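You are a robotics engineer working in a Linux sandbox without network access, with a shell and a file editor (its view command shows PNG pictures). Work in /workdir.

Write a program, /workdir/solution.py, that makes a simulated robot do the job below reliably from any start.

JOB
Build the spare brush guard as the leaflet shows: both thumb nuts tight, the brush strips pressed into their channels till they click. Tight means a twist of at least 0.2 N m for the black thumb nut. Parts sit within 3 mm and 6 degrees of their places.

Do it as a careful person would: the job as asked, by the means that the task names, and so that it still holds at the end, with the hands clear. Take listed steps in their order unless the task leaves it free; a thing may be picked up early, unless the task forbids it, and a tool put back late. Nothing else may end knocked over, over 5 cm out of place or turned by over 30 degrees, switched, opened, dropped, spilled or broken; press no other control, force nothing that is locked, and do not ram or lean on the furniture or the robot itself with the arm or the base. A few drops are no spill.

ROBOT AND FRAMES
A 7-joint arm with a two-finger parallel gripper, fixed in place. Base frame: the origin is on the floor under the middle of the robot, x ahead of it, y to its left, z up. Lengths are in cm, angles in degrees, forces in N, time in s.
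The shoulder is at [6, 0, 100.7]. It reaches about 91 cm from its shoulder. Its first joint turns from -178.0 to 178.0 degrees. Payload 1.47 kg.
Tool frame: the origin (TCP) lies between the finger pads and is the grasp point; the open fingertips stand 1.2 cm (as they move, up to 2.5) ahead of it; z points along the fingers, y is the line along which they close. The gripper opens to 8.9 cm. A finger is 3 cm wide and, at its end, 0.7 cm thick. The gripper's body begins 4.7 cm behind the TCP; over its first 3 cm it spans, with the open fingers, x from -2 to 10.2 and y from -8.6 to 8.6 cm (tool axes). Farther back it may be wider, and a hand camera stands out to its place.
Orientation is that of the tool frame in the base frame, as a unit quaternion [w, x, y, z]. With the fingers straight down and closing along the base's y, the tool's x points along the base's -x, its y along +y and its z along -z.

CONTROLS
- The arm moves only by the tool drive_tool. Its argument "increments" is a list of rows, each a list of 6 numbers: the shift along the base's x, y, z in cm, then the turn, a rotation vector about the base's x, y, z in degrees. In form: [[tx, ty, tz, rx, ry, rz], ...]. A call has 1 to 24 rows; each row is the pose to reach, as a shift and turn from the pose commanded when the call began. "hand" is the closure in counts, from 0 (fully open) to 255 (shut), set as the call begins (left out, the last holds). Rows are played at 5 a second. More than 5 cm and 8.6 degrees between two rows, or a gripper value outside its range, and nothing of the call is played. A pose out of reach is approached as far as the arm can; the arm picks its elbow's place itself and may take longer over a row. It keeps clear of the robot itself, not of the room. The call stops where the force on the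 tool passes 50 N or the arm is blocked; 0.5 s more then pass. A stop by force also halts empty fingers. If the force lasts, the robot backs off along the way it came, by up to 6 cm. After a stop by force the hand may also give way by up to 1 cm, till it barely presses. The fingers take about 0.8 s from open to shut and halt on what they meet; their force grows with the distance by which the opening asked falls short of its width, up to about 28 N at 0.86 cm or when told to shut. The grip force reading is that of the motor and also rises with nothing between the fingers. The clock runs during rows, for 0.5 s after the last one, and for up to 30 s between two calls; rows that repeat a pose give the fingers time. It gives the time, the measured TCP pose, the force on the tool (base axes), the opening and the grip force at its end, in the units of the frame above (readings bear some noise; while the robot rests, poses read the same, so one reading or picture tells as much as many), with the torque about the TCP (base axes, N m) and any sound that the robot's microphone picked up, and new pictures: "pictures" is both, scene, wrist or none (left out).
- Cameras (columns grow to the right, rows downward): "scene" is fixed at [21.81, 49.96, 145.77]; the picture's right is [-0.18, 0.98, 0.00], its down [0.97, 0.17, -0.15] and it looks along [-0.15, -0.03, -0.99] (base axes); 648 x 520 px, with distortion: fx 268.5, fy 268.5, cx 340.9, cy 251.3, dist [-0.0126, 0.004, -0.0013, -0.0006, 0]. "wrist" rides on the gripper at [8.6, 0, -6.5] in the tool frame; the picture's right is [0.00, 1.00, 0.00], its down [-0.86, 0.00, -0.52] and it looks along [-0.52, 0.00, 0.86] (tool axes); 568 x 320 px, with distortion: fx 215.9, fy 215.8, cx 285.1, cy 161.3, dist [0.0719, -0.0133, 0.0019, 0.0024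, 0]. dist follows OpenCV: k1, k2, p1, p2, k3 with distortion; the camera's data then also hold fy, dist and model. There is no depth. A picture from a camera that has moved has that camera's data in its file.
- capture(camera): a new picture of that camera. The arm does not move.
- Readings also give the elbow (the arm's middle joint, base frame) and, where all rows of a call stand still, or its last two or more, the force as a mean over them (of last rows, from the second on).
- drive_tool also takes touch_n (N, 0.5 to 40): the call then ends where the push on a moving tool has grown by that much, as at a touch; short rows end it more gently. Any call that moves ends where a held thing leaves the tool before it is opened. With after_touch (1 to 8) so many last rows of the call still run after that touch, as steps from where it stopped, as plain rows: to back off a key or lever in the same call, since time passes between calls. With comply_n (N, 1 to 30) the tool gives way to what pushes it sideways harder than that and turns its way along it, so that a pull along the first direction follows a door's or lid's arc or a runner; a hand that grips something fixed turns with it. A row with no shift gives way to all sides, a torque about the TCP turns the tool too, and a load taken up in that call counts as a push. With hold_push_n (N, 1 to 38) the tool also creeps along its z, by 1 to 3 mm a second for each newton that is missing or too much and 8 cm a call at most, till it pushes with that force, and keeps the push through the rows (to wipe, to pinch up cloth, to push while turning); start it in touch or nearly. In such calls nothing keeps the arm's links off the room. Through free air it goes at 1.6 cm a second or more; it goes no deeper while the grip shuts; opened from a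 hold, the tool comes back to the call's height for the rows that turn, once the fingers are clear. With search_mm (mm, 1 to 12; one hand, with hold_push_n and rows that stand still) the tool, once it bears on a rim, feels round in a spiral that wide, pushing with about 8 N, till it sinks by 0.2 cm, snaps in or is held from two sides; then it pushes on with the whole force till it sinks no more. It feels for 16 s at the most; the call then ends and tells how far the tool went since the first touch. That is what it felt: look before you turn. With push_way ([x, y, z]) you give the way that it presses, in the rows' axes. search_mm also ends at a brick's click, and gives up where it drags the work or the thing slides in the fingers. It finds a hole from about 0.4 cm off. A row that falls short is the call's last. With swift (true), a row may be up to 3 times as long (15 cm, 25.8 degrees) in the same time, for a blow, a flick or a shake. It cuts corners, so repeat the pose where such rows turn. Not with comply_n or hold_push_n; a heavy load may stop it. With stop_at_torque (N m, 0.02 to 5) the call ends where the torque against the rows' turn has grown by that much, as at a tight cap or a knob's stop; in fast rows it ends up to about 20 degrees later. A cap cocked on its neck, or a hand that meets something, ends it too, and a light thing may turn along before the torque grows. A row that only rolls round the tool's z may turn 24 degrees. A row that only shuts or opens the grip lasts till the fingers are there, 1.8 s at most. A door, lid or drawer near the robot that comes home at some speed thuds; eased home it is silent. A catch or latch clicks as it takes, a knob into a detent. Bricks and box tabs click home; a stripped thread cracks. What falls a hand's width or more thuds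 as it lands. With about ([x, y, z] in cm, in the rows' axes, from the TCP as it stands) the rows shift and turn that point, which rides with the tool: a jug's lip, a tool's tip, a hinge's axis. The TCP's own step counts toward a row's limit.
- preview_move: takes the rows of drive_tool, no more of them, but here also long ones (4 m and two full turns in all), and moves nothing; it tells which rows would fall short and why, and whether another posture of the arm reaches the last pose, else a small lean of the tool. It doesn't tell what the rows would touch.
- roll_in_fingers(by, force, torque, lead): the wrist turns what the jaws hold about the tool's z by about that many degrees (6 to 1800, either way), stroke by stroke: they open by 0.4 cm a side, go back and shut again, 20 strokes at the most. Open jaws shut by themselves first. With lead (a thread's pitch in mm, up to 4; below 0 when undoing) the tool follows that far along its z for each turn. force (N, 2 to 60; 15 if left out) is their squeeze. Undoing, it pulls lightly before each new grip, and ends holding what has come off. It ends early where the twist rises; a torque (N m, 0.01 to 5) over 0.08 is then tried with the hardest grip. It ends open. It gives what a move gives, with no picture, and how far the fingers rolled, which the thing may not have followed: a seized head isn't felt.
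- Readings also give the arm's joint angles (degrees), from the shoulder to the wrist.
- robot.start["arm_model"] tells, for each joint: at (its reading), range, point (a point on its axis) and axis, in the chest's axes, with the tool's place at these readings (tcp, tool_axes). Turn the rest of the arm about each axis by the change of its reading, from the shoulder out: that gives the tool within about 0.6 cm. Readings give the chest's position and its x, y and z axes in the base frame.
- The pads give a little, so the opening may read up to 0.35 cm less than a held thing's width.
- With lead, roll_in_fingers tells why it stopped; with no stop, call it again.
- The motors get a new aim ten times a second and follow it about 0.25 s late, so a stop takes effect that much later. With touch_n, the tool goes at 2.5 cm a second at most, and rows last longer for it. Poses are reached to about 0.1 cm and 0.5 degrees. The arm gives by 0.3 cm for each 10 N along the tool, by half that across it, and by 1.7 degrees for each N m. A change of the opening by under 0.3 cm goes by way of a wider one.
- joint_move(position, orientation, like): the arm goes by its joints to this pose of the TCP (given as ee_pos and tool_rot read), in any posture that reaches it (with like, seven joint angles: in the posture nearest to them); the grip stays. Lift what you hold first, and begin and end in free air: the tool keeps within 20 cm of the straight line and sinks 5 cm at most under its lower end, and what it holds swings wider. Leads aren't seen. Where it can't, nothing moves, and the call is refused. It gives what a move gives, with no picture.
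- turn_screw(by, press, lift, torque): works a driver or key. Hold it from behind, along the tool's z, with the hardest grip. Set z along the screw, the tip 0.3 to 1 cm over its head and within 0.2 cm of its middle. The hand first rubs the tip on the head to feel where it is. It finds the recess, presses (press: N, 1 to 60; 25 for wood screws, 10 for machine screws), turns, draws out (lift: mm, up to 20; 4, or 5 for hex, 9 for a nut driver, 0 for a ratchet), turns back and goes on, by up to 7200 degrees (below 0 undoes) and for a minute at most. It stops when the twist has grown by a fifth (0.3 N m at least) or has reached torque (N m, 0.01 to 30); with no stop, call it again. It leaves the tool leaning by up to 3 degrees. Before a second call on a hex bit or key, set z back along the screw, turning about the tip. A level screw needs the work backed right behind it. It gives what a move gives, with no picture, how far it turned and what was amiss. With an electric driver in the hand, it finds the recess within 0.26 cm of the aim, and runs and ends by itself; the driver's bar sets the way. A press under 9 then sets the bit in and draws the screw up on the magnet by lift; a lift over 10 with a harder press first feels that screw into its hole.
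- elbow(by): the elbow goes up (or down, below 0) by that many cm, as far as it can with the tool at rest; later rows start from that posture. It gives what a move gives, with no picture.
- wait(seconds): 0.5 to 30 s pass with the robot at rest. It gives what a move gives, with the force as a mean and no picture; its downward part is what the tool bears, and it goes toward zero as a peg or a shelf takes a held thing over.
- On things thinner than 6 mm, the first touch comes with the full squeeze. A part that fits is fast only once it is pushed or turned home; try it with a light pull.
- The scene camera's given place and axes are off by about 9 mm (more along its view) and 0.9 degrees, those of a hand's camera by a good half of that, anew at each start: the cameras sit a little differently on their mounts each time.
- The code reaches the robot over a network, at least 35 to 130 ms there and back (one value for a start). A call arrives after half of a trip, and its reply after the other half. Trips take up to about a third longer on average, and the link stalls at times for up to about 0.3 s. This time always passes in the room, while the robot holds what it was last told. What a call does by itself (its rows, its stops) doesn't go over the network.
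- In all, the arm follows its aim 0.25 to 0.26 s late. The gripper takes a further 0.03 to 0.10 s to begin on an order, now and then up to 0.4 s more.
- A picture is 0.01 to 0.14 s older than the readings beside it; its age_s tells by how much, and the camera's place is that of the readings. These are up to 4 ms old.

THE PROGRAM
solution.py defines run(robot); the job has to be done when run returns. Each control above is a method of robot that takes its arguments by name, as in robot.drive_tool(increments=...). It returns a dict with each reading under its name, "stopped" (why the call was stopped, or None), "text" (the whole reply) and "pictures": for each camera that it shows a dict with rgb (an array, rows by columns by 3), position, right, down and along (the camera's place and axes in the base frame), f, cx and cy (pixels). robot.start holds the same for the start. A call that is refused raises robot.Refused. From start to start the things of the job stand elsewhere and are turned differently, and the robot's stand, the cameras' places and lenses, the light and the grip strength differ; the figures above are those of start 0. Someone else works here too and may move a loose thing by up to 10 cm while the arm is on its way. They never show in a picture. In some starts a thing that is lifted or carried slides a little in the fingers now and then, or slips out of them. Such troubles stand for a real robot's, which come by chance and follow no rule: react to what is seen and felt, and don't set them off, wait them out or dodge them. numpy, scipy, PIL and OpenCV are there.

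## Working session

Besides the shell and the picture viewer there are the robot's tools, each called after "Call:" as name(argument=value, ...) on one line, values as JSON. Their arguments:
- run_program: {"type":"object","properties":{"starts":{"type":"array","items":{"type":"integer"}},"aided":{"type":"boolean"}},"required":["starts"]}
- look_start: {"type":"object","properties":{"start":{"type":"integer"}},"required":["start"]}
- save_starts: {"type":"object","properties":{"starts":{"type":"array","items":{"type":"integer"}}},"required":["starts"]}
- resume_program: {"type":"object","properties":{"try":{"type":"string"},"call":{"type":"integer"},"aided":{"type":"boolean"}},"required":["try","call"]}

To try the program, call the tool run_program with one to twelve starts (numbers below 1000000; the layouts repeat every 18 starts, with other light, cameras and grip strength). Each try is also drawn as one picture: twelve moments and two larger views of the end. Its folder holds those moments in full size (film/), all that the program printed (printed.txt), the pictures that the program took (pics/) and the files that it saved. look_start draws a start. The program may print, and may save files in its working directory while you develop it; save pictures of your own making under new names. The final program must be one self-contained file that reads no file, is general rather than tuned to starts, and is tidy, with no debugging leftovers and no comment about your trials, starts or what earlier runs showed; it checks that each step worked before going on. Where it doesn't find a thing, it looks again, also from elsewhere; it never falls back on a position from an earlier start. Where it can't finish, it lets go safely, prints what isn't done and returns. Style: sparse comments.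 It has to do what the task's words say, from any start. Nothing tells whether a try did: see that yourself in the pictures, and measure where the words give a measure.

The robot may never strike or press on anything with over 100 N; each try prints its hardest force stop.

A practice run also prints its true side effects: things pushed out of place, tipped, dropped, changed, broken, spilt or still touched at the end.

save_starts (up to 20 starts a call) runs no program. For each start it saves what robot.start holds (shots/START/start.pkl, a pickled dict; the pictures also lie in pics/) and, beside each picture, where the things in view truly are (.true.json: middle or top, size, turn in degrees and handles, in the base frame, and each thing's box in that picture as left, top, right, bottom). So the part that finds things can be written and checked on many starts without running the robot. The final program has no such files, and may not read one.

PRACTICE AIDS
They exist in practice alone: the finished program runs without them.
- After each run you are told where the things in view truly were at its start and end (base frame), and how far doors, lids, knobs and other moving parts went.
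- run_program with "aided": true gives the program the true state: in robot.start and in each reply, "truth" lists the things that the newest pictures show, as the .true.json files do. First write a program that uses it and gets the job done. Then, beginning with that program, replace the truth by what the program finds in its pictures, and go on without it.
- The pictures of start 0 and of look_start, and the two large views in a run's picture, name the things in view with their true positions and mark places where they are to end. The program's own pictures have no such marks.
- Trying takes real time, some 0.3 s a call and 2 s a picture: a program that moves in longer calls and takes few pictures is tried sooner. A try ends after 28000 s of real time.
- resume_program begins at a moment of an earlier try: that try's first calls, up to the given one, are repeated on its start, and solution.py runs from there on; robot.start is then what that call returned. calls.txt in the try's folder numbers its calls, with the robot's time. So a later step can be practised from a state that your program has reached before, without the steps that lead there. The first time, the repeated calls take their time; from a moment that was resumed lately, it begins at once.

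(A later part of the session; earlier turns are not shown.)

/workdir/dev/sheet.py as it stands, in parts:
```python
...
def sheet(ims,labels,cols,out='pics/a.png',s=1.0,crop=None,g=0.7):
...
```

```bash
cd /workdir; cat dev/vis0.py; cat dev/cal4.py; cat dev/sheet.py; cat ov.py; cat solution.py | tail -150
```

```text
import numpy as np, cv2, pickle
from scipy.spatial.transform import Rotation as Rot
from scipy.optimize import least_squares
from scipy.ndimage import map_coordinates
class View:
    def __init__(s,pic):
        s.pic=pic; s.rgb=pic['rgb']; s.img=pic['rgb'].astype(np.float32)
        R=np.c_[pic['right'],pic['down'],pic['along']]; u,_,vt=np.linalg.svd(R); s.R0=u@vt; s.p0=np.array(pic['position'],float)
        s.set(np.zeros(6))
    def set(s,c):
        s.p=s.p0+s.R0@c[:3]; s.R=s.R0@Rot.from_rotvec(c[3:6],degrees=True).as_matrix()
        pic=s.pic; s.K=np.array([pic['f'],pic['fy'],pic['cx'],pic['cy']]); s.d=np.array(pic['dist'],float)
        if len(c)>6:
            s.K=s.K+c[6:10]; s.d=s.d.copy(); s.d[:2]+=c[10:12]*0.01
    def proj(s,P):
        q=(np.asarray(P,float)-s.p)@s.R; x=q[...,0]/q[...,2]; y=q[...,1]/q[...,2]; r=x*x+y*y; k1,k2,p1,p2,k3=s.d
        g=1+r*(k1+r*(k2+r*k3))
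        return np.stack([(x*g+2*p1*x*y+p2*(r+2*x*x))*s.K[0]+s.K[2],(y*g+p1*(r+2*y*y)+2*p2*x*y)*s.K[1]+s.K[3]],-1)
    def sample(s,uv,interp=cv2.INTER_CUBIC):
        return cv2.remap(s.img,uv[...,0].astype('f4'),uv[...,1].astype('f4'),interp)
def Rz(a): return Rot.from_euler('z',a,degrees=True).as_matrix()
def seg(a,b,n):
    a=np.array(a,float);b=np.array(b,float);t=(np.arange(n)+1)/(n+1)
    return np.c_[a+np.outer(t,b-a),np.tile((b-a)/np.linalg.norm(b-a),(n,1))]
def rect(x0,x1,y0,y1,z,nx,ny):
    return np.vstack([seg((x0,y0,z),(x1,y0,z),nx),seg((x1,y0,z),(x1,y1,z),ny),seg((x1,y1,z),(x0,y1,z),nx),seg((x0,y1,z),(x0,y0,z),ny)])
def circ(x,y,z,r,n):
    a=np.arange(n)*2*np.pi/n
    return np.c_[x+r*np.cos(a),y+r*np.sin(a),np.full(n,z),-np.sin(a),np.cos(a),np.zeros(n)]
def search(v,P,T,rng):
    uv=v.proj(P); t=v.proj(P+0.01*T)-uv; t/=np.linalg.norm(t,axis=1)[:,None]; n=np.c_[-t[:,1],t[:,0]]
    k=np.arange(-rng-1,rng+1.01,0.25); S=v.sample(uv[:,None]+n[:,None]*k[None,:,None])
    g=np.linalg.norm(S[:,4:]-S[:,:-4],axis=2); k=k[2:-2]
    i=np.clip(g.argmax(1),2,len(k)-3); r=np.arange(len(P)); a,b,c=g[r,i-2],g[r,i],g[r,i+2]
    off=k[i]+0.5*np.clip(0.5*(a-c)/(a-2*b+c-1e-9),-1,1)
    ok=(b>=a)&(b>=c)&(b>10)&(uv[:,0]>5)&(uv[:,0]<562)&(uv[:,1]>5)&(uv[:,1]<314)&(S.max(2).min(1)>30)
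    return uv+n*off[:,None],n,ok
def rectify(v,pose,z,xr,yr,s=50):
    x,y=np.meshgrid(np.arange(xr[0],xr[1],1/s),np.arange(yr[1],yr[0],-1/s))
    P=np.stack([x,y,np.full_like(x,z)],-1)@Rz(pose[3]).T+pose[:3]
    im=np.clip(v.sample(v.proj(P)),0,255); im=(255*(im/255)**0.7).astype('uint8')[...,::-1].copy()
    for X in range(int(np.ceil(xr[0])),int(xr[1])+1):
        cv2.putText(im,str(X),(int((X-xr[0])*s)-6,12),0,0.4,(0,0,255))
        for Y in range(int(np.ceil(yr[0])),int(yr[1])+1):
            cv2.drawMarker(im,(int(round((X-xr[0])*s)),int(round((yr[1]-Y)*s))),(0,255,0),0,5)
    for Y in range(int(np.ceil(yr[0])),int(yr[1])+1): cv2.putText(im,str(Y),(0,int((yr[1]-Y)*s)+4),0,0.4,(0,0,255))
    return im
def hidden(P,cam,boxes,grow=-0.02):
    d=cam-P; d=d/np.linalg.norm(d,axis=1)[:,None]; d[abs(d)<1e-9]=1e-9; B=np.array(boxes,float)
    lo=(B[None,:,0::2]-grow-P[:,None])/d[:,None]; hi=(B[None,:,1::2]+grow-P[:,None])/d[:,None]
    a=np.minimum(lo,hi).max(2); b=np.maximum(lo,hi).min(2)
    return ((b>a)&(b>0)).any(1)
from vis0 import *
exec(open('cal3.py').read().split('def gn')[1].join(['def gn','']).split('P0=')[0])
np.set_printoptions(precision=3,suppress=True,linewidth=170)
L=pickle.load(open('../runs/004_start1/obs.pkl','rb')); L6=pickle.load(open('../runs/006_start1/obs.pkl','rb'))[1::3]; L9=pickle.load(open('../runs/009_start1/obs.pkl','rb'))
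W=lambda L:[View(o['pictures']['wrist']) for o in L]
def fit(V,model,x,w,names,rngs=(5,3,2,2,1.5)):
    for rng in rngs:
        obs=[]
        for v in V:
            v.set(x[-6:]); R=Rz(x[3]); cam=(v.p-x[:3])@R; M=model(x[4:-6],cam)
            obs.append((v,cam,*search(v,M[:,:3]@R.T+x[:3],M[:,3:]@R.T,rng)))
        def one(x,ob):
            v,cam,q,n,ok=ob; v.set(x[-6:]); return ((v.proj(model(x[4:-6],cam)[:,:3]@Rz(x[3]).T+x[:3])-q)*n).sum(1)[ok]
        res=lambda x:np.concatenate([one(x,ob) for ob in obs])
        ww=w.copy()
        if rng>3: ww[4:-6]=300
        x=gn(res,x,ww,rng/6)
    print(x[:4],dict(zip(names.split(),np.round(x[4:-6],3).tolist())),x[-6:],1.48*np.median(abs(res(x)))); return x
def outline(W,H,z0,h,cam,a,b): return [seg((*p,z0 if vis else h),(*q,z0 if vis else h),n) for p,q,n,vis in (((-W,-H),(W,-H),36,cam[1]<-b),((W,-H),(W,H),24,cam[0]>a),((W,H),(-W,H),36,cam[1]>b),((-W,H),(-W,-H),24,cam[0]<-a))]
def plate(g,cam):
    h,yx,y0,y1,W,H,ph,pr,z0=g
    return np.vstack([rect(-yx,yx,y0,y1,1.21,12,1)]+[circ(s*6.8,-4,ph,pr,12) for s in(-1,1)]+outline(W,H,z0,h,cam,9,6))
x=fit(W(L[:9]+L6),plate,np.r_[37.73,35.13,74,28.1, 1.2,3,-5.8,-5.2,9,6,2.6,.24,.2,.35,-.1,-.85,-.3,.3,0],np.r_[.1,.1,.1,.1,np.ones(9),np.full(6,.1)],'h yx y0 y1 W H ph pr z0')
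cal=x[-6:]; np.save('cal4.npy',cal); PP=x[:4]
def carrier(g,cam):
    h,W,H,hx,hy,hr,wx,zt,a0,a1,a2,a3,b0,b1,b2,b3,b4,b5=g
    M=[circ(s*hx,hy,h,hr,16) for s in(-1,1)]+outline(W,H,0,h,cam,8.2,5.4)+[seg((wx,-2.5,h if cam[0]>3 else 0),(wx,2.5,h if cam[0]>3 else 0),10)]
    for s in (-1,1):
        for y,o,y0 in ((a0,-1,3.25),(a1,1,3.5),(a2,-1,4.6),(a3,1,4.85)):
            if (cam[1]-s*y0)*s*o>3: M.append(seg((-2.6,s*y,zt),(2.6,s*y,zt),12))
    for x,o,x0 in ((b0,-1,-4.7),(b1,1,-4.4),(b2,-1,-3.3),(b3,1,-3)):
        if (cam[0]-x0)*o>3: M.append(seg((x,-3,zt),(x,3,zt),12))
    for x,o in ((b4,-1),(b5,1)):
        if (cam[0]-3.2)*o>2: M+=[seg((x,s*3.6,zt),(x,s*4.5,zt),3) for s in(-1,1)]
    return np.vstack(M)
V=W(L[9:14]+L9[26:27])
x=fit(V,carrier,np.r_[31.96,58.23,74,-42.55,.5,8.2,5.4,6.8,4,.37,3,1.4,3.25,3.5,4.6,4.85,-4.7,-4.4,-3.3,-3.0,3.0,3.3,cal],np.r_[.1,.1,1e4,.1,np.ones(7),1e3,np.ones(10),np.full(6,1e4)],'h W H hx hy hr wx zt a0 a1 a2 a3 b0 b1 b2 b3 b4 b5',(3.1,2,1.5,1.5,1.25))
A=[rectify(V[i],x[:4],1.4,(-5.5,4.5),(-5.5,5.5),50) for i in (1,5)]
S=pickle.load(open('../shots/1/start.pkl','rb'))
A+=[cv2.resize((255*(L[i]['pictures']['scene']['rgb'][...,::-1][130:350,380:560]/255)**.5).astype('uint8'),(450,550),interpolation=2) for i in (29,31)]
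cv2.imwrite('../pics/a.png',np.hstack(A))
import cv2,pickle,numpy as np,sys
def sheet(ims,labels,cols,out='pics/a.png',s=1.0,crop=None,g=0.7):
    T=[]
    for x,l in zip(ims,labels):
        if crop: x=x[crop[1]:crop[3],crop[0]:crop[2]]
        x=(255*(x[...,::-1]/255)**g).astype('uint8'); x=cv2.resize(x,None,fx=s,fy=s,interpolation=cv2.INTER_CUBIC)
        cv2.putText(x,str(l),(3,14),0,.45,(0,255,255)); T.append(x)
    while len(T)%cols: T.append(T[0]*0)
    cv2.imwrite('/workdir/'+out,np.vstack([np.hstack(T[i:i+cols]) for i in range(0,len(T),cols)]))
import pickle, json, numpy as np, cv2
print(cv2.__version__)
S=[];W=[]
for i in range(18):
    d=pickle.load(open(f'shots/{i}/start.pkl','rb'))
    s=d['pictures']['scene'];w=d['pictures']['wrist']
    print('==',i,d['ee_pos'],d['tool_rot'],d['joint angles'],d['chest position'],'cam',s['position'],s['along'],s['f'],s['rgb'].shape,w['f'],w['rgb'].shape)
    T={}
    seen=set()
    for c in ('scene','wrist'):
        for t in json.load(open(f'shots/{i}/pics/000_{c}.true.json'))['things']:
            k=(t['name'],tuple(t['centre']))
            T.setdefault(k,[t,''])[1]+=c[0]
    for k,(t,c) in sorted(T.items()):
        print('   ',t['name'],t['centre'],t.get('size'),t.get('yaw'),t.get('tilt'),t.get('foot_top_z'),c,{a:b for a,b in t.items() if a not in('name','centre','size','yaw','tilt','foot_top_z','box')})
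    a=s['rgb'].copy();cv2.putText(a,str(i),(10,30),0,1,(255,255,0),2);S.append(cv2.resize(a,(648,520)))
    a=w['rgb'].copy();cv2.putText(a,str(i),(10,30),0,1,(255,255,0),2);W.append(cv2.resize(a,(568,320)))
for k in range(3):
    cv2.imwrite(f'pics/ov_s{k}.png',np.vstack([np.hstack(S[k*6+j*3:k*6+j*3+3]) for j in range(2)])[...,::-1])
cv2.imwrite(f'pics/ov_w.png',np.vstack([np.hstack(W[j*3:j*3+3]) for j in range(6)])[...,::-1])
import numpy as np, cv2, pickle
from scipy.spatial.transform import Rotation as Rot
np.set_printoptions(precision=2,suppress=True,linewidth=150)
def quat_R(q): return Rot.from_quat([q[1],q[2],q[3],q[0]]).as_matrix()
def Rz(a): return Rot.from_euler('z',a,degrees=True).as_matrix()
def down(yaw, lean=0.0):
    a=np.radians(yaw); x=np.array([np.cos(a),np.sin(a),0]); z=np.array([0,0,-1.]); y=np.cross(z,x)
    return np.c_[x,y,z]@Rot.from_euler('y',-lean,degrees=True).as_matrix()
CAM=np.array([8.6,0,-6.5]); ALONG=np.array([-0.5165,0,0.8563])
def tip(g): return 1.2+np.sqrt(5.5**2-(g/2-.9)**2)-4.204
def cnt(g): return int(np.clip(round(255*(1-g/8.89)),0,255))
SKIP=('time','ee_pos','tool_rot','ft_force','moment','finger_gap','gripper_force','joint angles','elbow','joints allow','chest','stops so far')
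class Arm:
    def __init__(s,robot):
        s.r=robot; s.L=[]; s.n=0; s.take(robot.start,'start'); s.cp,s.cR=s.p,s.R
    def take(s,o,tag=''):
        s.o=o; s.p=np.array(o['ee_pos'],float); s.R=quat_R(o['tool_rot'])
        if tag: print(s.n,tag,o['time'],s.p,Rot.from_matrix(s.R@down(0).T).as_euler('xyz',degrees=True),'F',o['ft_force'],o['moment'],'g',o['finger_gap'],o['gripper_force'],'|'.join(l.replace('the force on the tool changed by as much as was asked','TOUCH').split('; the commanded')[0] for l in o['text'].split('\n') if not l.startswith(SKIP)))
        s.n+=1
        if o['pictures']: o['tag']=tag; s.L.append(o)
        return o
    def go(s,p=None,R=None,step=4.5,turn=8.0,hold=0,tag='',**kw):
        p=s.cp if p is None else np.array(p,float); R=s.cR if R is None else R
        pics=kw.pop('pictures',None)
        while True:
            d=p-s.cp; w=Rot.from_matrix(R@s.cR.T).as_rotvec(degrees=True)
            n=max(1,int(np.ceil(max(np.linalg.norm(d)/step,np.linalg.norm(w)/turn))))
            rows=[np.r_[d,w]*min(1,(i+1)/n) for i in range(min(n+hold,24))]
            k=dict(kw)
            if n<=24 and pics: k['pictures']=pics
            o=s.take(s.r.drive_tool(increments=[[float(v) for v in r] for r in rows],**k),tag)
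            s.cp=s.cp+rows[-1][:3]; s.cR=Rot.from_rotvec(rows[-1][3:],degrees=True).as_matrix()@s.cR
            if o['stopped'] or 'hold_push_n' in kw:
                if not tag: print('STOP',o['stopped'])
                s.cp=s.p.copy()
            if n<=24 or o['stopped']: return o
    def fine(s,p,R=None,tag='',**kw):
        R=s.cR if R is None else R
        s.go(p+[0,0,.3],R,step=2); s.go(p,R,step=.1); E=[]
        for i in range(12):
            e=p-s.p; E.append(int(100*np.linalg.norm(e[:2])))
            if np.linalg.norm(e[:2])<.025+.002*i: break
            s.go(s.cp+e*[.6,.6,0])
        print('   fine',E)
        if tag: s.go(tag=tag,**kw)
    def travel(s,p,yaw,**kw):
        h=np.degrees(np.arctan2(s.cR[1,0],s.cR[0,0])); rad=np.degrees(np.arctan2(s.cp[1],s.cp[0]-6)); h=rad+(h-rad+180)%360-180
        if abs(h-yaw)>150: s.go((s.cp+p)/2,down((h+yaw)/2))
        s.go(p,down(yaw),hold=1,**kw)
        j=s.o['joint angles']
        if abs(j[2])>15:
            rad=np.degrees(np.arctan2(p[1],p[0]-6))
            s.take(s.r.joint_move(position=[float(v) for v in p],orientation=Rot.from_matrix(down(yaw)).as_quat()[[3,0,1,2]].tolist(),like=[rad,j[1],0,j[3],0,j[5],rad-yaw])); print('   jm',j,s.o['joint angles'])
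    def look(s,target,dist,R,**kw):
        return s.go(np.array(target)-R@(CAM+ALONG*dist),R,hold=3,pictures='wrist',**kw)
    def up(s,z,**kw): return s.go([s.cp[0],s.cp[1],z],step=2,**kw)
    def pick(s,xy,ztip,w,yaw,zs,tag,m=1.6):
        s.travel([*xy,zs],yaw,hand=cnt(w+m))
        s.fine(np.array([*xy,ztip+tip(w)]),tag=tag+' at',pictures='wrist')
        s.go(hand=255,tag=tag+' shut',pictures='wrist'); s.up(zs,tag=tag+' lifted',pictures='wrist',hold=2)
def T(robot,name): return [t for t in robot.start['truth'] if t['name']==name]
def run(robot):
    a=Arm(robot)
    try: job(a,robot)
    finally: pickle.dump(a.L,open('obs.pkl','wb'))
def job(a,robot):
    PY=28.06
    def P(x,y): return (Rz(PY)@[x,y,0]+[37.69,35.12,74])[:2]
    a.go([38,30,88],down(170)); a.travel(np.array([38,30,88.]),45)
    for xy,z,yaw,(px,py) in (([40.9,20.9],74.6,90,(6.8,4)),([53.9,39.5],74,135,(-6.8,4))):
        a.pick(xy,z+1.0,2.5,yaw,87,'nut')
        a.travel([*P(px,py),87],PY); a.fine(np.r_[P(px,py),79.2+1+tip(2.5)+.3],tag='nut above',pictures='wrist')
        o=a.go(a.cp-[0,0,1.5],step=.1,touch_n=3,tag='nut down')
        a.go(hold=2,hold_push_n=6,search_mm=3,tag='search',pictures='wrist')
        for i in range(5):
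            o=a.take(robot.roll_in_fingers(by=1800,lead=1.0,torque=0.3),'roll'); a.cp,a.cR=a.p,a.R
            if o['stopped'] or 'tight' in o['text'] or 'twist' in o['text']: break
        print(o['text'])
        a.go(pictures='wrist',tag='rolled'); a.up(87,pictures='wrist',tag='nut done',hold=2)
        print([(t['name'],t['centre'],t['yaw'],t['tilt']) for t in a.o['truth'] if 'nut' in t['name'] or 'plate' in t['name']])
    for xy,(px,py),yaw in (([57.88,29.22],(-3.8,0),PY+90),([53.1,26.5],(0,4),PY)):
        a.pick(xy,74.6+1.1,1.0,135 if px else -45,88,'strip',m=1.2)
        a.travel([*P(px,py),88],yaw); a.fine(np.r_[P(px,py-.05),78.6+1.1+tip(1)+.3],tag='strip above',pictures='wrist')
        o=a.go(a.cp-[0,0,1.5],step=.1,touch_n=3,tag='strip down')
        a.go(hold=2,hold_push_n=25,search_mm=3,tag='search',pictures='wrist')
        a.go(hand=cnt(2.2),tag='open'); a.up(88,pictures='wrist',tag='strip done',hold=2)
```

```bash
cd /workdir; python ov.py > /tmp/ov.txt; grep -E "^==" /tmp/ov.txt | cut -c1-110; sed -n 1,22p /tmp/ov.txt | cut -c1-220; python -c "
import pickle
d=pickle.load(open('shots/1/start.pkl','rb'))
print(d.keys()); print(d['arm_model']); print(d['text'])
"
```

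```text
== 0 [0.12, 43.37, 103.74] [0.0, 0.0, 1.0, 0.0] [97.3, -8.0, 0.4, 114.0, 0.0, 74.0, -82.3] [-0.02, -0.0, 100.7
== 1 [41.69, 26.68, 108.0] [0.0, 0.0, 1.0, 0.0] [37.7, -6.5, -0.8, 105.5, -0.1, 80.9, -143.1] [0.01, 0.0, 100.
== 2 [45.37, 9.2, 103.81] [0.0, 0.0, 1.0, 0.0] [94.2, -40.8, -60.5, 117.9, -34.7, 85.9, -136.2] [0.0, 0.01, 10
== 3 [43.21, 31.38, 105.42] [0.0, 0.0, 1.0, 0.0] [38.0, 1.4, 2.1, 101.0, -0.1, 77.6, -139.8] [0.0, 0.0, 100.69
== 4 [37.92, 9.93, 108.37] [0.0, 0.0, 1.0, 0.0] [67.1, -36.6, -35.0, 123.1, -20.0, 88.4, -141.6] [0.02, 0.0, 1
== 5 [19.71, 40.67, 106.54] [0.0, 0.0, 1.0, 0.0] [71.0, -9.8, 0.3, 111.3, 0.0, 78.5, -108.7] [0.02, 0.0, 100.7
== 6 [49.34, 3.24, 101.85] [0.0, 0.0, 1.0, -0.001] [90.0, -34.9, -68.9, 115.5, -32.8, 80.4, -148.7] [-0.02, 0.
== 7 [18.01, 41.5, 100.02] [0.0, 0.0, 1.0, 0.0] [72.4, -8.3, 1.4, 120.5, 0.2, 67.8, -106.4] [-0.01, -0.01, 100
== 8 [43.32, 31.23, 102.95] [0.0, 0.0, 1.0, 0.0] [37.8, 1.5, 2.1, 104.9, -0.1, 73.6, -140.0] [-0.01, 0.0, 100.
== 9 [45.73, 7.16, 105.3] [0.0, 0.0, 1.0, 0.0] [91.7, -40.8, -59.5, 115.7, -34.3, 88.2, -139.2] [-0.0, 0.0, 10
== 10 [5.37, 51.84, 106.82] [0.0, 0.0, 1.0, 0.0] [90.6, 7.9, 0.2, 90.8, 0.0, 81.3, -89.3] [0.01, -0.01, 100.7]
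== 11 [41.99, 33.02, 106.59] [0.0, 0.0, 1.0, 0.0] [40.7, 1.7, 1.9, 98.6, -0.1, 79.6, -137.4] [-0.0, -0.02, 100
== 12 [17.05, 36.28, 98.59] [0.0, 0.0, 1.0, 0.0] [73.8, -18.1, -0.7, 132.2, -0.2, 65.9, -106.7] [-0.01, -0.0, 
== 13 [43.18, 9.74, 105.99] [0.0, 0.0, 1.0, 0.0] [88.4, -39.1, -53.7, 118.4, -30.6, 87.6, -136.8] [0.02, 0.0, 
== 14 [20.12, 35.82, 99.31] [0.0, 0.0, 1.0, 0.0] [69.5, -17.2, -0.9, 130.2, -0.3, 67.0, -111.3] [0.0, -0.01, 1
== 15 [20.78, 43.39, 103.75] [0.0, 0.0, 1.0, 0.0] [68.2, -4.1, 2.9, 109.9, 0.2, 74.2, -109.0] [-0.02, 0.0, 100
== 16 [12.93, 43.79, 101.74] [0.0, 0.0, 1.0, 0.0] [78.8, -6.6, 2.1, 115.9, 0.3, 70.7, -99.2] [0.01, 0.01, 100.
== 17 [27.23, 42.96, 105.1] [0.0, 0.0, 1.0, 0.0] [61.4, -0.1, 2.3, 103.2, 0.0, 76.8, -116.3] [0.01, -0.0, 100.
4.12.0
== 0 [0.12, 43.37, 103.74] [0.0, 0.0, 1.0, 0.0] [97.3, -8.0, 0.4, 114.0, 0.0, 74.0, -82.3] [-0.02, -0.0, 100.71] cam [ 21.81  49.96 145.77] [-0.1485 -0.0267 -0.9886] 268.5 (520, 648, 3) 215.9 (320, 568, 3)
    black thumb nut [32.7, 19.6, 74.8] [2.5, 2.5, 1.7] -78.0 0 [74.0, 75.7] sw {}
    black thumb nut [43.2, 27.7, 75.4] [2.5, 2.5, 1.7] -121.0 0 [74.6, 76.3] sw {}
    brush carrier [18.2, 60.3, 74.7] [16.4, 10.8, 1.4] -43.0 0 [74.0, 75.4] sw {}
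    catch pan [9.4, 49.8, 74.8] [5.6, 8.8, 1.6] -11.0 0 [74.0, 75.6] sw {}
    guard foot plate [32.1, 41.3, 76.6] [18.0, 12.0, 5.2] 9.0 0 [74.0, 79.2] sw {}
    long brush strip [51.0, 32.5, 77.9] [1.2, 9.2, 6.7] -133.0 0 [74.6, 81.3] sw {}
    short brush strip [46.3, 29.6, 77.9] [6.0, 1.2, 6.7] -43.0 0 [74.6, 81.3] sw {}
    short brush strip [54.3, 22.1, 77.9] [6.0, 1.2, 6.7] -43.0 0 [74.6, 81.3] sw {}
    spacer sleeve [51.6, 11.5, 75.6] [1.8, 1.8, 2.0] -25.0 0 [74.6, 76.6] sw {}
    spacer sleeve [55.4, 9.8, 75.0] [1.8, 1.8, 2.0] 133.0 0 [74.0, 76.0] sw {}
    spacer sleeve [62.2, 27.9, 74.9] [1.8, 1.8, 2.0] 139.0 90 [73.8, 76.0] sw {}
    spacer sleeve [63.1, 31.5, 75.0] [1.8, 1.8, 2.0] -137.0 0 [74.0, 76.0] sw {}
== 1 [41.69, 26.68, 108.0] [0.0, 0.0, 1.0, 0.0] [37.7, -6.5, -0.8, 105.5, -0.1, 80.9, -143.1] [0.01, 0.0, 100.68] cam [  5.8   50.08 146.03] [ 0.6248  0.0626 -0.7782] 267.0 (520, 648, 3) 215.9 (320, 568, 3)
    black thumb nut [40.9, 20.9, 75.4] [2.5, 2.5, 1.7] 79.0 0 [74.6, 76.3] sw {}
    black thumb nut [53.9, 39.5, 74.8] [2.5, 2.5, 1.7] -135.0 0 [74.0, 75.7] sw {}
    brush board [55.2, 20.9, 74.6] [22.0, 21.0, 1.2] -45.0 0 [74.0, 75.2] sw {}
    brush carrier [31.9, 58.3, 74.7] [16.4, 10.8, 1.4] -43.0 0 [74.0, 75.4] sw {}
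    catch pan [21.5, 46.8, 74.8] [5.6, 8.8, 1.6] 66.0 0 [74.0, 75.6] sw {}
    guard foot plate [37.7, 35.2, 76.6] [18.0, 12.0, 5.2] 28.0 0 [74.0, 79.2] sw {}
    guard leaflet [54.3, 55.7, 88.7] [42.0, 12.1, 29.5] -44.0 0 [74.0, 103.5] sw {}
dict_keys(['stopped', 'text', 'time', 'ee_pos', 'tool_rot', 'ft_force', 'moment', 'finger_gap', 'gripper_force', 'joint angles', 'elbow', 'chest position', 'chest axes', 'pictures', 'arm_model'])
{'at': [37.69, -6.47, -0.83, 105.52, -0.13, 80.94, -143.12], 'range': [[-175.0, 175.0], [-116.0, 118.0], [-175.0, 175.0], [-3.0, 181.0], [-175.0, 175.0], [-95.0, 178.0], [-175.0, 175.0]], 'point': [[6.0, 0.0, 0.0], [6.0, 0.0, 0.0], [3.39, -2.02, 29.11], [7.56, 1.11, 29.7], [35.6, 22.13, 31.97], [35.6, 22.13, 31.97], [41.69, 26.69, 22.27]], 'axis': [[0.0, 0.0, 1.0], [-0.6113, 0.7914, 0.0], [-0.0891, -0.0689, 0.9936], [-0.5999, 0.8001, 0.0016], [0.79, 0.5926, -0.1573], [-0.6002, 0.7999, -0.0005], [0.0005, -0.0003, -1.0]], 'slides': [False, False, False, False, False, False, False], 'tcp': [41.69, 26.68, 7.29], 'tool_axes': [[-1.0, 0.0001, -0.0005], [0.0001, 1.0, -0.0003], [0.0005, -0.0003, -1.0]]}
time: 0.0
ee_pos: [41.69, 26.68, 108.0]
tool_rot: [0.0, 0.0, 1.0, 0.0]
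ft_force: [0.0, 0.6, -0.1]
moment: [0.01, -0.02, -0.03]
finger_gap: 8.85
gripper_force: 0.1
joint angles: [37.7, -6.5, -0.8, 105.5, -0.1, 80.9, -143.1]
elbow: [7.75, 1.32, 130.55]
chest position: [0.01, 0.0, 100.68]
chest axes: [[1.0, 0.0002, 0.0], [-0.0002, 1.0, 0.0], [0.0, 0.0, 1.0]]
```

View /workdir/pics/ov_w.png

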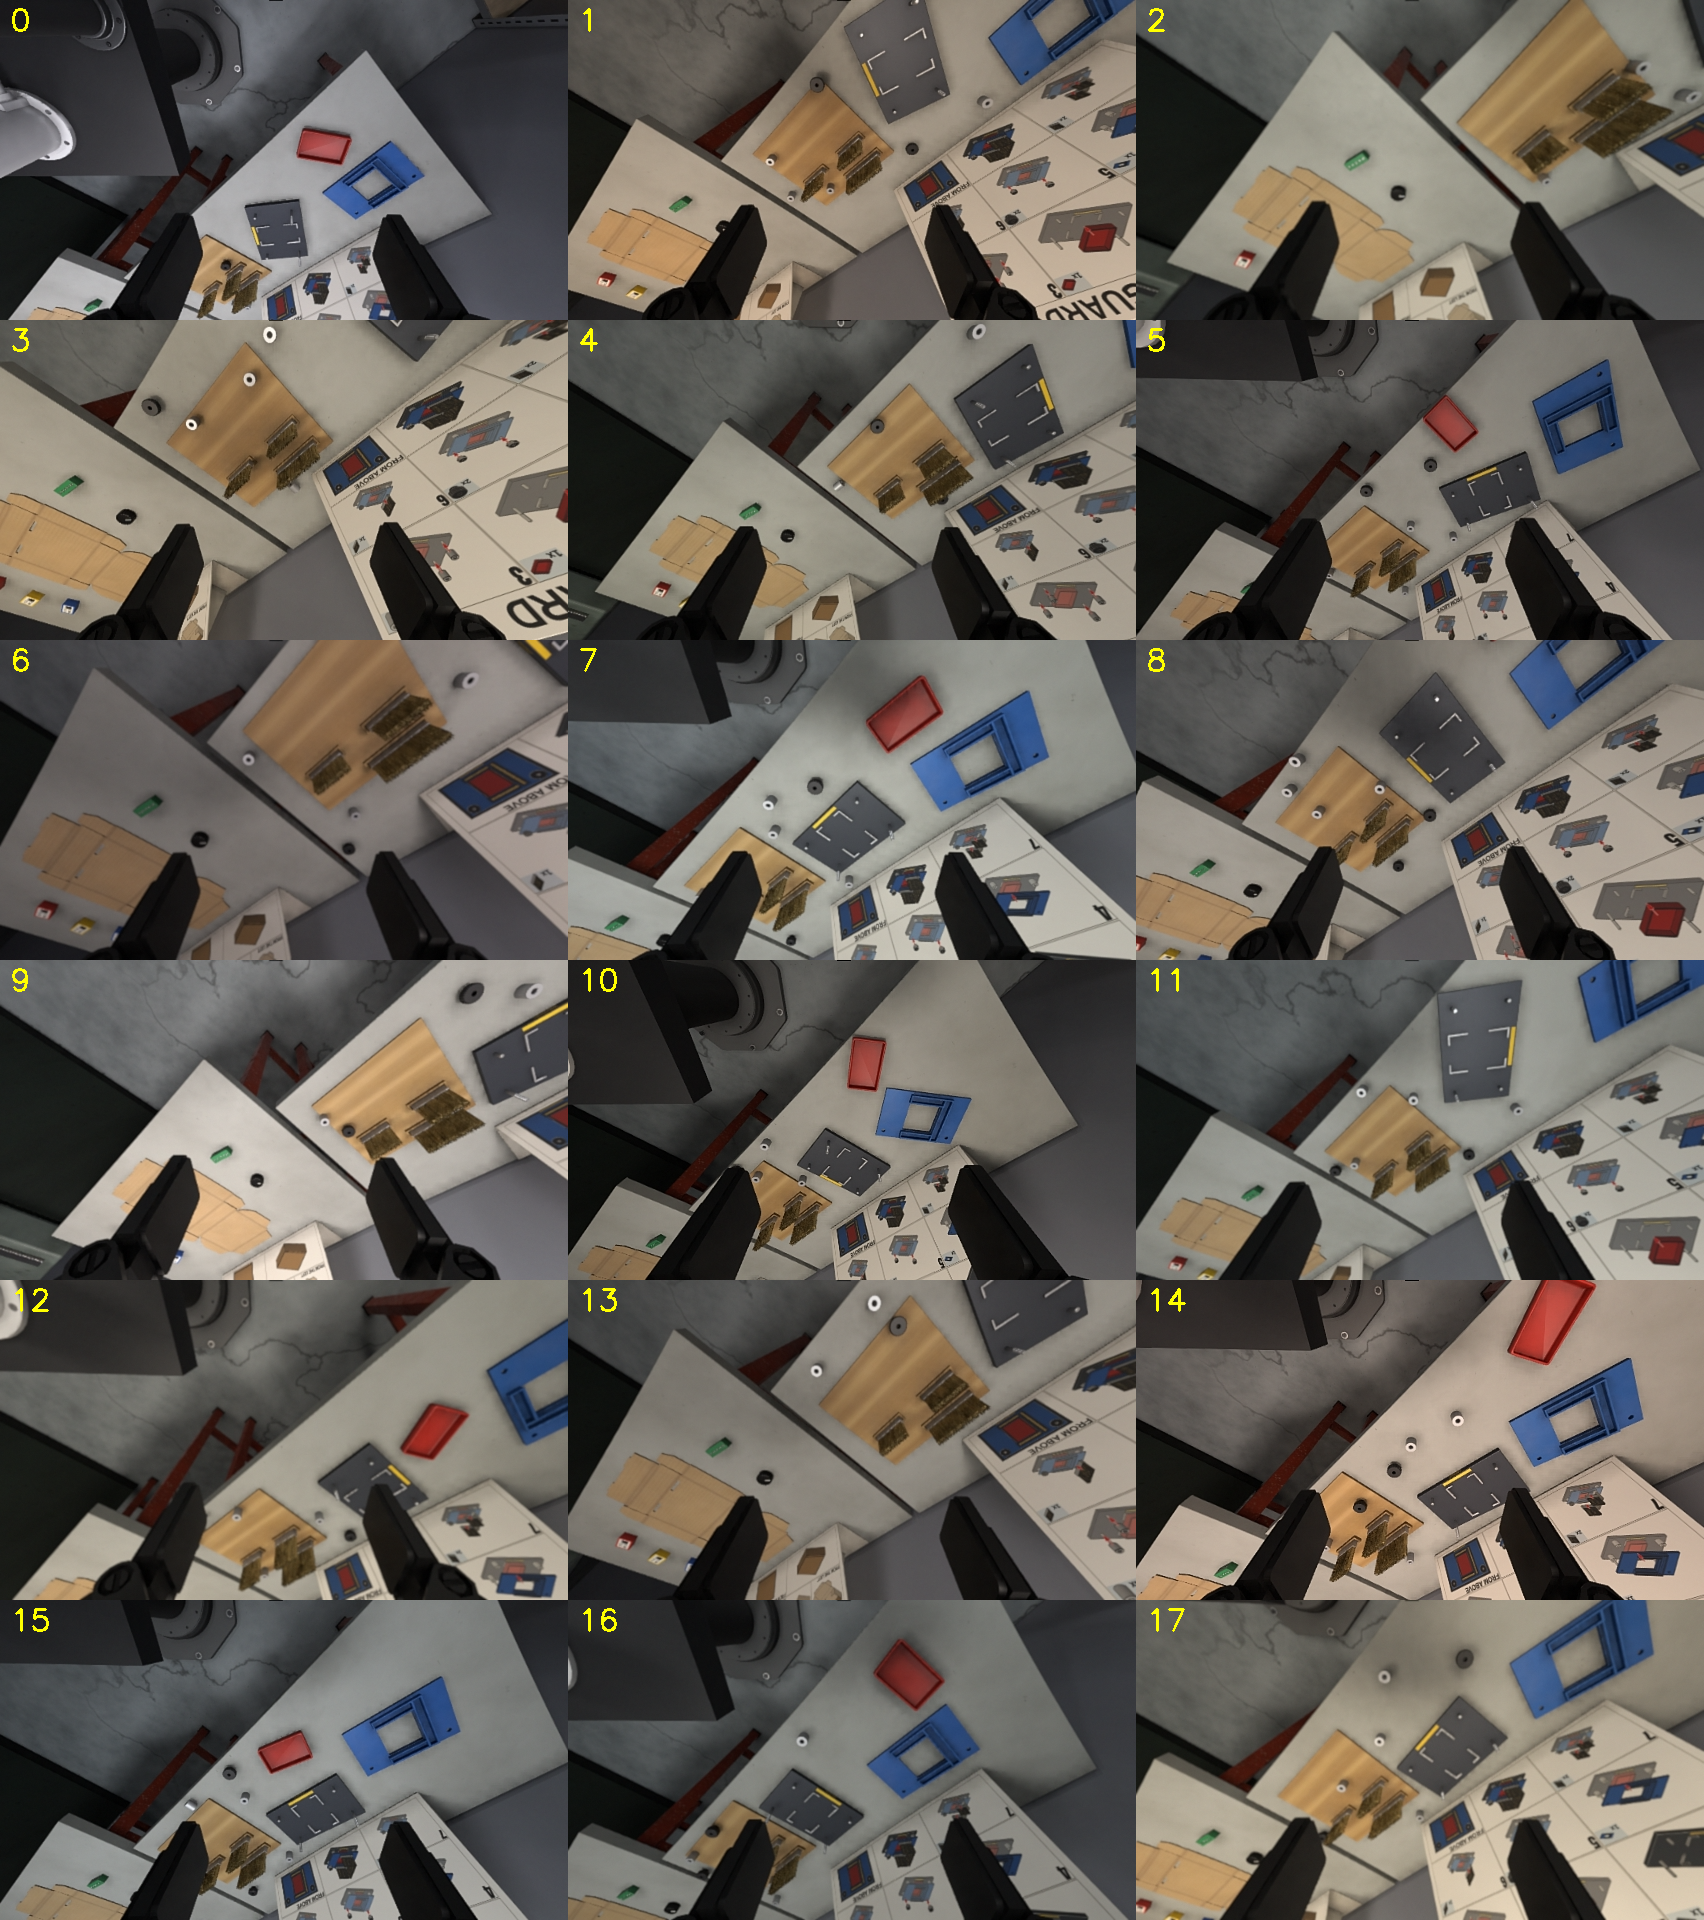

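```bash
cd /workdir; cat runs/010_start1/printed.txt | cut -c1-260 | head -80; ls runs/010_start1 runs/003_start1/pics
```

```text
0 start 270.0 [39.56 31.45 86.93] [  -0.36    0.44 -152.23] F [-0.9, -0.2, 0.1] [0.0, 0.0, 0.01] g 3.05 0.0 mean force: [-0.17, 0.12, -0.03]
   jm [113.3, 99.0, -112.6, 123.4, 85.3, 113.9, 175.3] [-42.2, 14.3, 87.2, 130.8, -18.4, 49.9, 12.1]
   jm [-63.7, 30.6, 97.8, 136.3, -38.1, 55.0, -30.4] [28.7, -3.9, 2.2, 138.5, 0.1, 45.4, -59.3]
   fine [5, 6, 10, 3, 2]
12 nut at 289.8 [40.91 20.88 78.03] [ 0.    0.16 90.16] F [0.2, -0.1, 0.0] [-0.01, 0.01, 0.02] g 4.16 0.0 mean force: [-0.07, -0.23, 0.06]
13 nut shut 291.0 [40.91 20.99 78.04] [ 0.    0.16 90.16] F [0.0, 0.0, 0.3] [0.0, 0.0, -0.01] g 2.47 27.8 mean force: [0.29, -0.06, 0.04]
14 nut lifted 293.0 [40.86 20.83 87.02] [ 0.    0.16 90.16] F [0.7, 0.7, -0.3] [-0.02, 0.01, 0.03] g 2.47 28.1 mean force: [-0.46, -0.23, 0.03]
   fine [5, 12, 5, 4, 4, 7, 6, 6, 6, 6, 12, 5]
30 nut above 308.2 [41.85 41.87 82.97] [ 0.11 -0.03 28.24] F [-0.2, -0.4, -0.1] [0.0, 0.0, -0.01] g 2.47 27.8 mean force: [-0.46, 0.03, 0.01]
31 nut down 311.3 [41.89 41.87 81.84] [ 0.28 -0.31 28.24] F [4.1, 3.8, -1.5] [0.02, -0.08, -0.01] g 2.47 28.0 stopped in row 12: TOUCH
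32 search 324.0 [41.9  41.92 81.81] [ 0.06  1.17 28.02] F [-0.4, -0.1, 0.4] [-0.03, 0.02, 0.03] g 2.47 27.9 mean force: [-0.1, 0.42, 5.45]|the tool went since the first touch: [0.01, 0.06, -0.03]|stopped in row 3: it sank and bears again, or is held from two s
33 roll 385.8 [41.9  41.83 81.5 ] [  -1.38   -0.86 -142.43] F [-0.6, 0.1, 0.0] [0.02, -0.01, 0.02] g 3.75 0.0 mean force: [0.14, 0.01, 0.16]|fingers rolled: 1070.0|strokes: 7
34 roll 445.6 [41.87 41.78 81.28] [  -1.59   -0.8  -143.26] F [-0.5, 0.2, 0.3] [0.01, 0.02, -0.01] g 3.75 0.1 mean force: [-0.02, 0.01, -0.01]|fingers rolled: 900.0|strokes: 6
35 roll 478.7 [41.87 41.77 81.25] [ 1.22 -0.4  57.38] F [0.0, 0.3, 0.0] [-0.01, -0.02, 0.02] g 3.75 0.1 mean force: [0.14, -0.09, 0.08]|fingers rolled: 208.0|strokes: 4|stopped: the twist at the wrist rose to the torque asked for
time: 478.7
ee_pos: [41.87, 41.77, 81.25]
tool_rot: [-0.011, 0.877, 0.48, -0.002]
ft_force: [0.0, 0.3, 0.0]
mean force: [0.14, -0.09, 0.08]
moment: [-0.01, -0.02, 0.02]
finger_gap: 3.75
gripper_force: 0.1
joint angles: [42.4, 26.5, 7.1, 108.7, -2.8, 44.8, -6.5]
elbow: [18.49, 12.6, 124.47]
chest position: [0.01, 0.0, 100.68]
chest axes: [[1.0, 0.0, 0.0], [0.0, 1.0, 0.0], [0.0, 0.0, 1.0]]
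fingers rolled: 208.0
strokes: 4
stopped: the twist at the wrist rose to the torque asked for
36 rolled 479.5 [41.87 41.77 81.25] [ 1.22 -0.4  57.23] F [0.4, 0.0, 0.7] [-0.01, 0.01, 0.0] g 3.75 0.0 mean force: [-0.08, -0.44, 0.49]
37 nut done 481.1 [41.8  41.72 87.19] [ 1.22 -0.4  57.23] F [-1.0, -0.1, 0.1] [0.01, 0.03, 0.02] g 3.75 0.1 mean force: [0.05, 0.02, 0.45]
[('guard foot plate', [37.7, 35.1, 76.6], 28.0, 0), ('black thumb nut', [41.9, 41.8, 78.6], -16.0, 0), ('black thumb nut', [53.9, 39.5, 74.8], -135.0, 0)]
   jm [26.3, 36.4, 17.7, 83.8, -12.0, 62.1, -88.7] [37.7, 34.6, 2.4, 84.8, -1.6, 60.8, -94.6]
   fine [19, 7, 15, 7, 7, 7, 5, 3, 4, 3]
51 nut at 496.0 [53.93 39.5  77.5 ] [  0.11   0.04 135.08] F [-0.1, 0.8, 0.0] [-0.01, 0.0, -0.01] g 4.16 0.0 mean force: [0.17, -0.09, 0.2]
52 nut shut 497.2 [53.93 39.5  77.51] [  0.11   0.04 135.08] F [0.4, -0.3, -0.3] [0.01, -0.04, 0.0] g 2.47 28.1 mean force: [-0.18, -0.02, 0.05]
53 nut lifted 499.3 [53.97 39.36 87.03] [  0.11   0.04 135.08] F [0.0, 0.2, -0.4] [0.02, 0.01, 0.01] g 2.47 28.1 mean force: [-0.08, -0.2, 0.46]
   fine [6, 2, 7, 4, 4, 2]
62 nut above 510.0 [29.83 35.45 82.92] [ 0.11 -0.03 28.24] F [0.5, 0.3, -0.3] [0.01, 0.02, -0.02] g 2.47 28.1 mean force: [0.12, 0.25, -0.16]
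63 nut down 513.0 [29.8  35.46 81.89] [ 0.    0.   28.24] F [1.5, -0.3, -0.4] [-0.03, 0.02, 0.02] g 2.47 28.4 stopped in row 12: TOUCH
64 search 520.4 [29.81 35.45 81.88] [ 0.44 -0.11 28.6 ] F [0.2, -0.2, 0.0] [-0.01, -0.03, 0.02] g 2.47 27.9 mean force: [0.13, -0.72, 6.05]|the tool went since the first touch: [0.01, -0.01, -0.01]|stopped in row 3: it sank and bears again, or is held from two
65 roll 581.7 [29.75 35.37 81.67] [   0.75   -0.17 -101.61] F [0.0, 0.9, 0.4] [0.03, 0.0, -0.01] g 3.81 0.0 mean force: [-0.3, 0.19, -0.05]|fingers rolled: 1030.0|strokes: 7
66 roll 640.9 [29.79 35.49 81.38] [ -0.07  -0.73 -91.78] F [-0.4, 0.5, -0.8] [0.0, 0.03, 0.05] g 3.81 0.0 mean force: [-0.01, -0.07, 0.05]|fingers rolled: 890.0|strokes: 6
67 roll 674.4 [29.78 35.53 81.4 ] [-0.72 -0.13 56.62] F [-0.4, 0.1, 0.2] [-0.02, -0.03, -0.01] g 3.75 0.0 mean force: [-0.24, 0.23, -0.14]|fingers rolled: 259.0|strokes: 4|stopped: the twist at the wrist rose to the torque asked for
time: 674.4
ee_pos: [29.78, 35.53, 81.4]
tool_rot: [0.005, 0.88, 0.474, 0.004]
ft_force: [-0.4, 0.1, 0.2]
mean force: [-0.24, 0.23, -0.14]
moment: [-0.02, -0.03, -0.01]
finger_gap: 3.75
gripper_force: 0.0
joint angles: [29.3, 7.6, 26.9, 137.0, -7.0, 36.3, 5.1]
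elbow: [12.58, 6.41, 129.17]
chest position: [0.01, 0.0, 100.68]
chest axes: [[1.0, 0.0, 0.0], [0.0, 1.0, 0.0], [0.0, 0.0, 1.0]]
fingers rolled: 259.0
strokes: 4
stopped: the twist at the wrist rose to the torque asked for
68 rolled 675.2 [29.78 35.53 81.4 ] [-0.72 -0.13 56.62] F [0.0, -0.1, -0.3] [0.01, -0.01, 0.0] g 3.75 0.1 mean force: [-0.28, 0.08, 0.12]
69 nut done 676.8 [29.71 35.38 87.01] [-0.72 -0.13 56.62] F [-0.6, -0.6, 0.1] [0.0, 0.03, 0.0] g 3.75 0.0 mean force: [0.21, -0.1, 0.41]
[('guard foot plate', [37.7, 35.1, 76.6], 28.0, 0), ('black thumb nut', [41.8, 41.8, 78.6], -15.0, 0), ('black thumb nut', [29.8, 35.5, 78.6], 104.0, 0)]
   jm [11.1, 30.4, 22.7, 92.8, -13.2, 59.2, -97.3] [27.8, 28.8, 1.9, 92.4, -1.2, 59.0, -104.9]
   fine [9, 5, 11, 4, 3, 13, 4, 6, 8, 3]
83 strip at 691.8 [57.9  29.23 78.12] [  0.21   0.09 134.97] F [0.3, -0.1, -0.5] [0.0, 0.04, -0.02] g 2.16 0.1 mean force: [-0.03, -0.18, 0.08]
84 strip shut 693.0 [57.88 29.28 78.12] [ -0.02  -0.26 135.08] F [1.2, 0.6, 0.9] [0.04, 0.04, -0.04] g 1.04 27.6 mean force: [-0.18, 0.19, 0.0]
85 strip lifted 695.0 [57.74 29.15 87.94] [  0.04  -0.11 135.08] F [0.4, 0.0, -0.8] [0.01, 0.0, 0.05] g 1.04 27.8 mean force: [0.09, -0.05, -0.1]
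   fine [10, 11, 10, 7, 6, 2]
94 strip above 705.2 [34.53 33.34 82.55] [ -0.12   0.2  118.25] F [0.5, 0.3, 2.2] [-0.12, -0.09, 0.05] g 1.04 28.0 mean force: [-1.36, -0.34, 1.84]
95 strip down 706.3 [34.51 33.33 82.56] [ -0.06   0.1  118.25] F [-0.3, -0.7, 2.1] [-0.07, -0.05, 0.01] g 1.04 27.8 stopped in row 3: TOUCH
96 search 714.4 [34.14 33.25 81.74] [  0.08   0.31 117.9 ] F [0.6, -1.0, 0.9] [0.03, 0.01, -0.02] g 1.04 27.7 mean force: [-0.46, -0.45, 7.97]|the tool went since the first touch: [-0.5, -0.13, -0.81]|heard: snap|stopped in row 3: it sank and bears again, or i
97 open 715.5 [34.14 33.25 81.74] [  0.08   0.31 117.9 ] F [-0.2, -0.9, -0.4] [0.01, 0.03, -0.02] g 2.2 0.1 mean force: [0.06, -0.07, 0.11]
98 strip done 717.3 [34.1  33.24 87.93] [  0.08   0.31 117.9 ] F [0.2, 0.8, 0.6] [0.0, 0.01, -0.01] g 2.2 0.0 mean force: [0.08, -0.14, -0.01]
   fine [11, 6, 4, 11, 6, 3, 3]
109 strip at 732.6 [53.11 26.53 78.15] [  0.17   0.19 -45.03] F [-0.4, -0.9, -1.4] [-0.02, -0.02, -0.03] g 2.2 0.1 mean force: [0.24, 0.09, 0.22]
110 strip shut 733.8 [53.11 26.53 78.15] [  0.17   0.19 -45.03] F [0.4, 0.7, 0.4] [-0.01, 0.04, 0.03] g 0.99 28.0 mean force: [0.18, -0.01, -0.1]
111 strip lifted 735.8 [53.27 26.53 87.87] [  0.17   0.19 -45.03] F [-0.8, -0.1, -0.7] [0.04, 0.0, 0.02] g 0.99 27.9 mean force: [0.02, -0.27, 0.06]
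   fine [8, 3, 11, 4, 1]
119 strip above 745.1 [35.82 38.63 82.57] [ 0.08  0.33 27.54] F [0.3, 0.5, -0.5] [0.0, -0.01, 0.02] g 0.99 27.9 mean force: [0.1, 0.2, -0.43]
120 strip down 747.2 [35.87 38.64 82.08] [ 0.08  0.33 27.54] F [-0.5, 0.9, -0.4] [0.02, 0.01, 0.01] g 0.99 27.6 stopped in row 7: TOUCH
runs/003_start1/pics:
000_scene.json
000_scene.png
000_wrist.json
000_wrist.png
002_wrist.json
002_wrist.png
003_wrist.json
003_wrist.png
005_wrist.json
005_wrist.png
006_wrist.json
006_wrist.png
007_wrist.json
007_wrist.png
009_wrist.json
009_wrist.png
010_wrist.json
010_wrist.png
011_wrist.json
011_wrist.png
013_wrist.json
013_wrist.png
014_wrist.json
014_wrist.png

runs/010_start1:
calls.txt
film
film.png
obs.pkl
pics
printed.txt
solution.py
```

```bash
cd /workdir/dev; python -c "
from sheet import *
L=pickle.load(open('../runs/004_start1/obs.pkl','rb'))
I=[0,4,9,11,14,17,18,19,20,21,22,23,25,27,30,33]
sheet([L[i]['pictures']['wrist']['rgb'] for i in I],I,3)
L=pickle.load(open('../runs/010_start1/obs.pkl','rb'))
L=[o for o in L if 'wrist' in o['pictures']]
sheet([o['pictures']['wrist']['rgb'] for o in L],[o['tag'] for o in L],6,'pics/b.png',1.0,(130,40,440,320))
L=pickle.load(open('../runs/009_start1/obs.pkl','rb'))
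L=[o for o in L if 'wrist' in o['pictures']]
sheet([o['pictures']['wrist']['rgb'] for o in L],[o['tag'] for o in L],6,'pics/c.png',1.0,(130,40,440,320))
"
```

```text
(no output)
```

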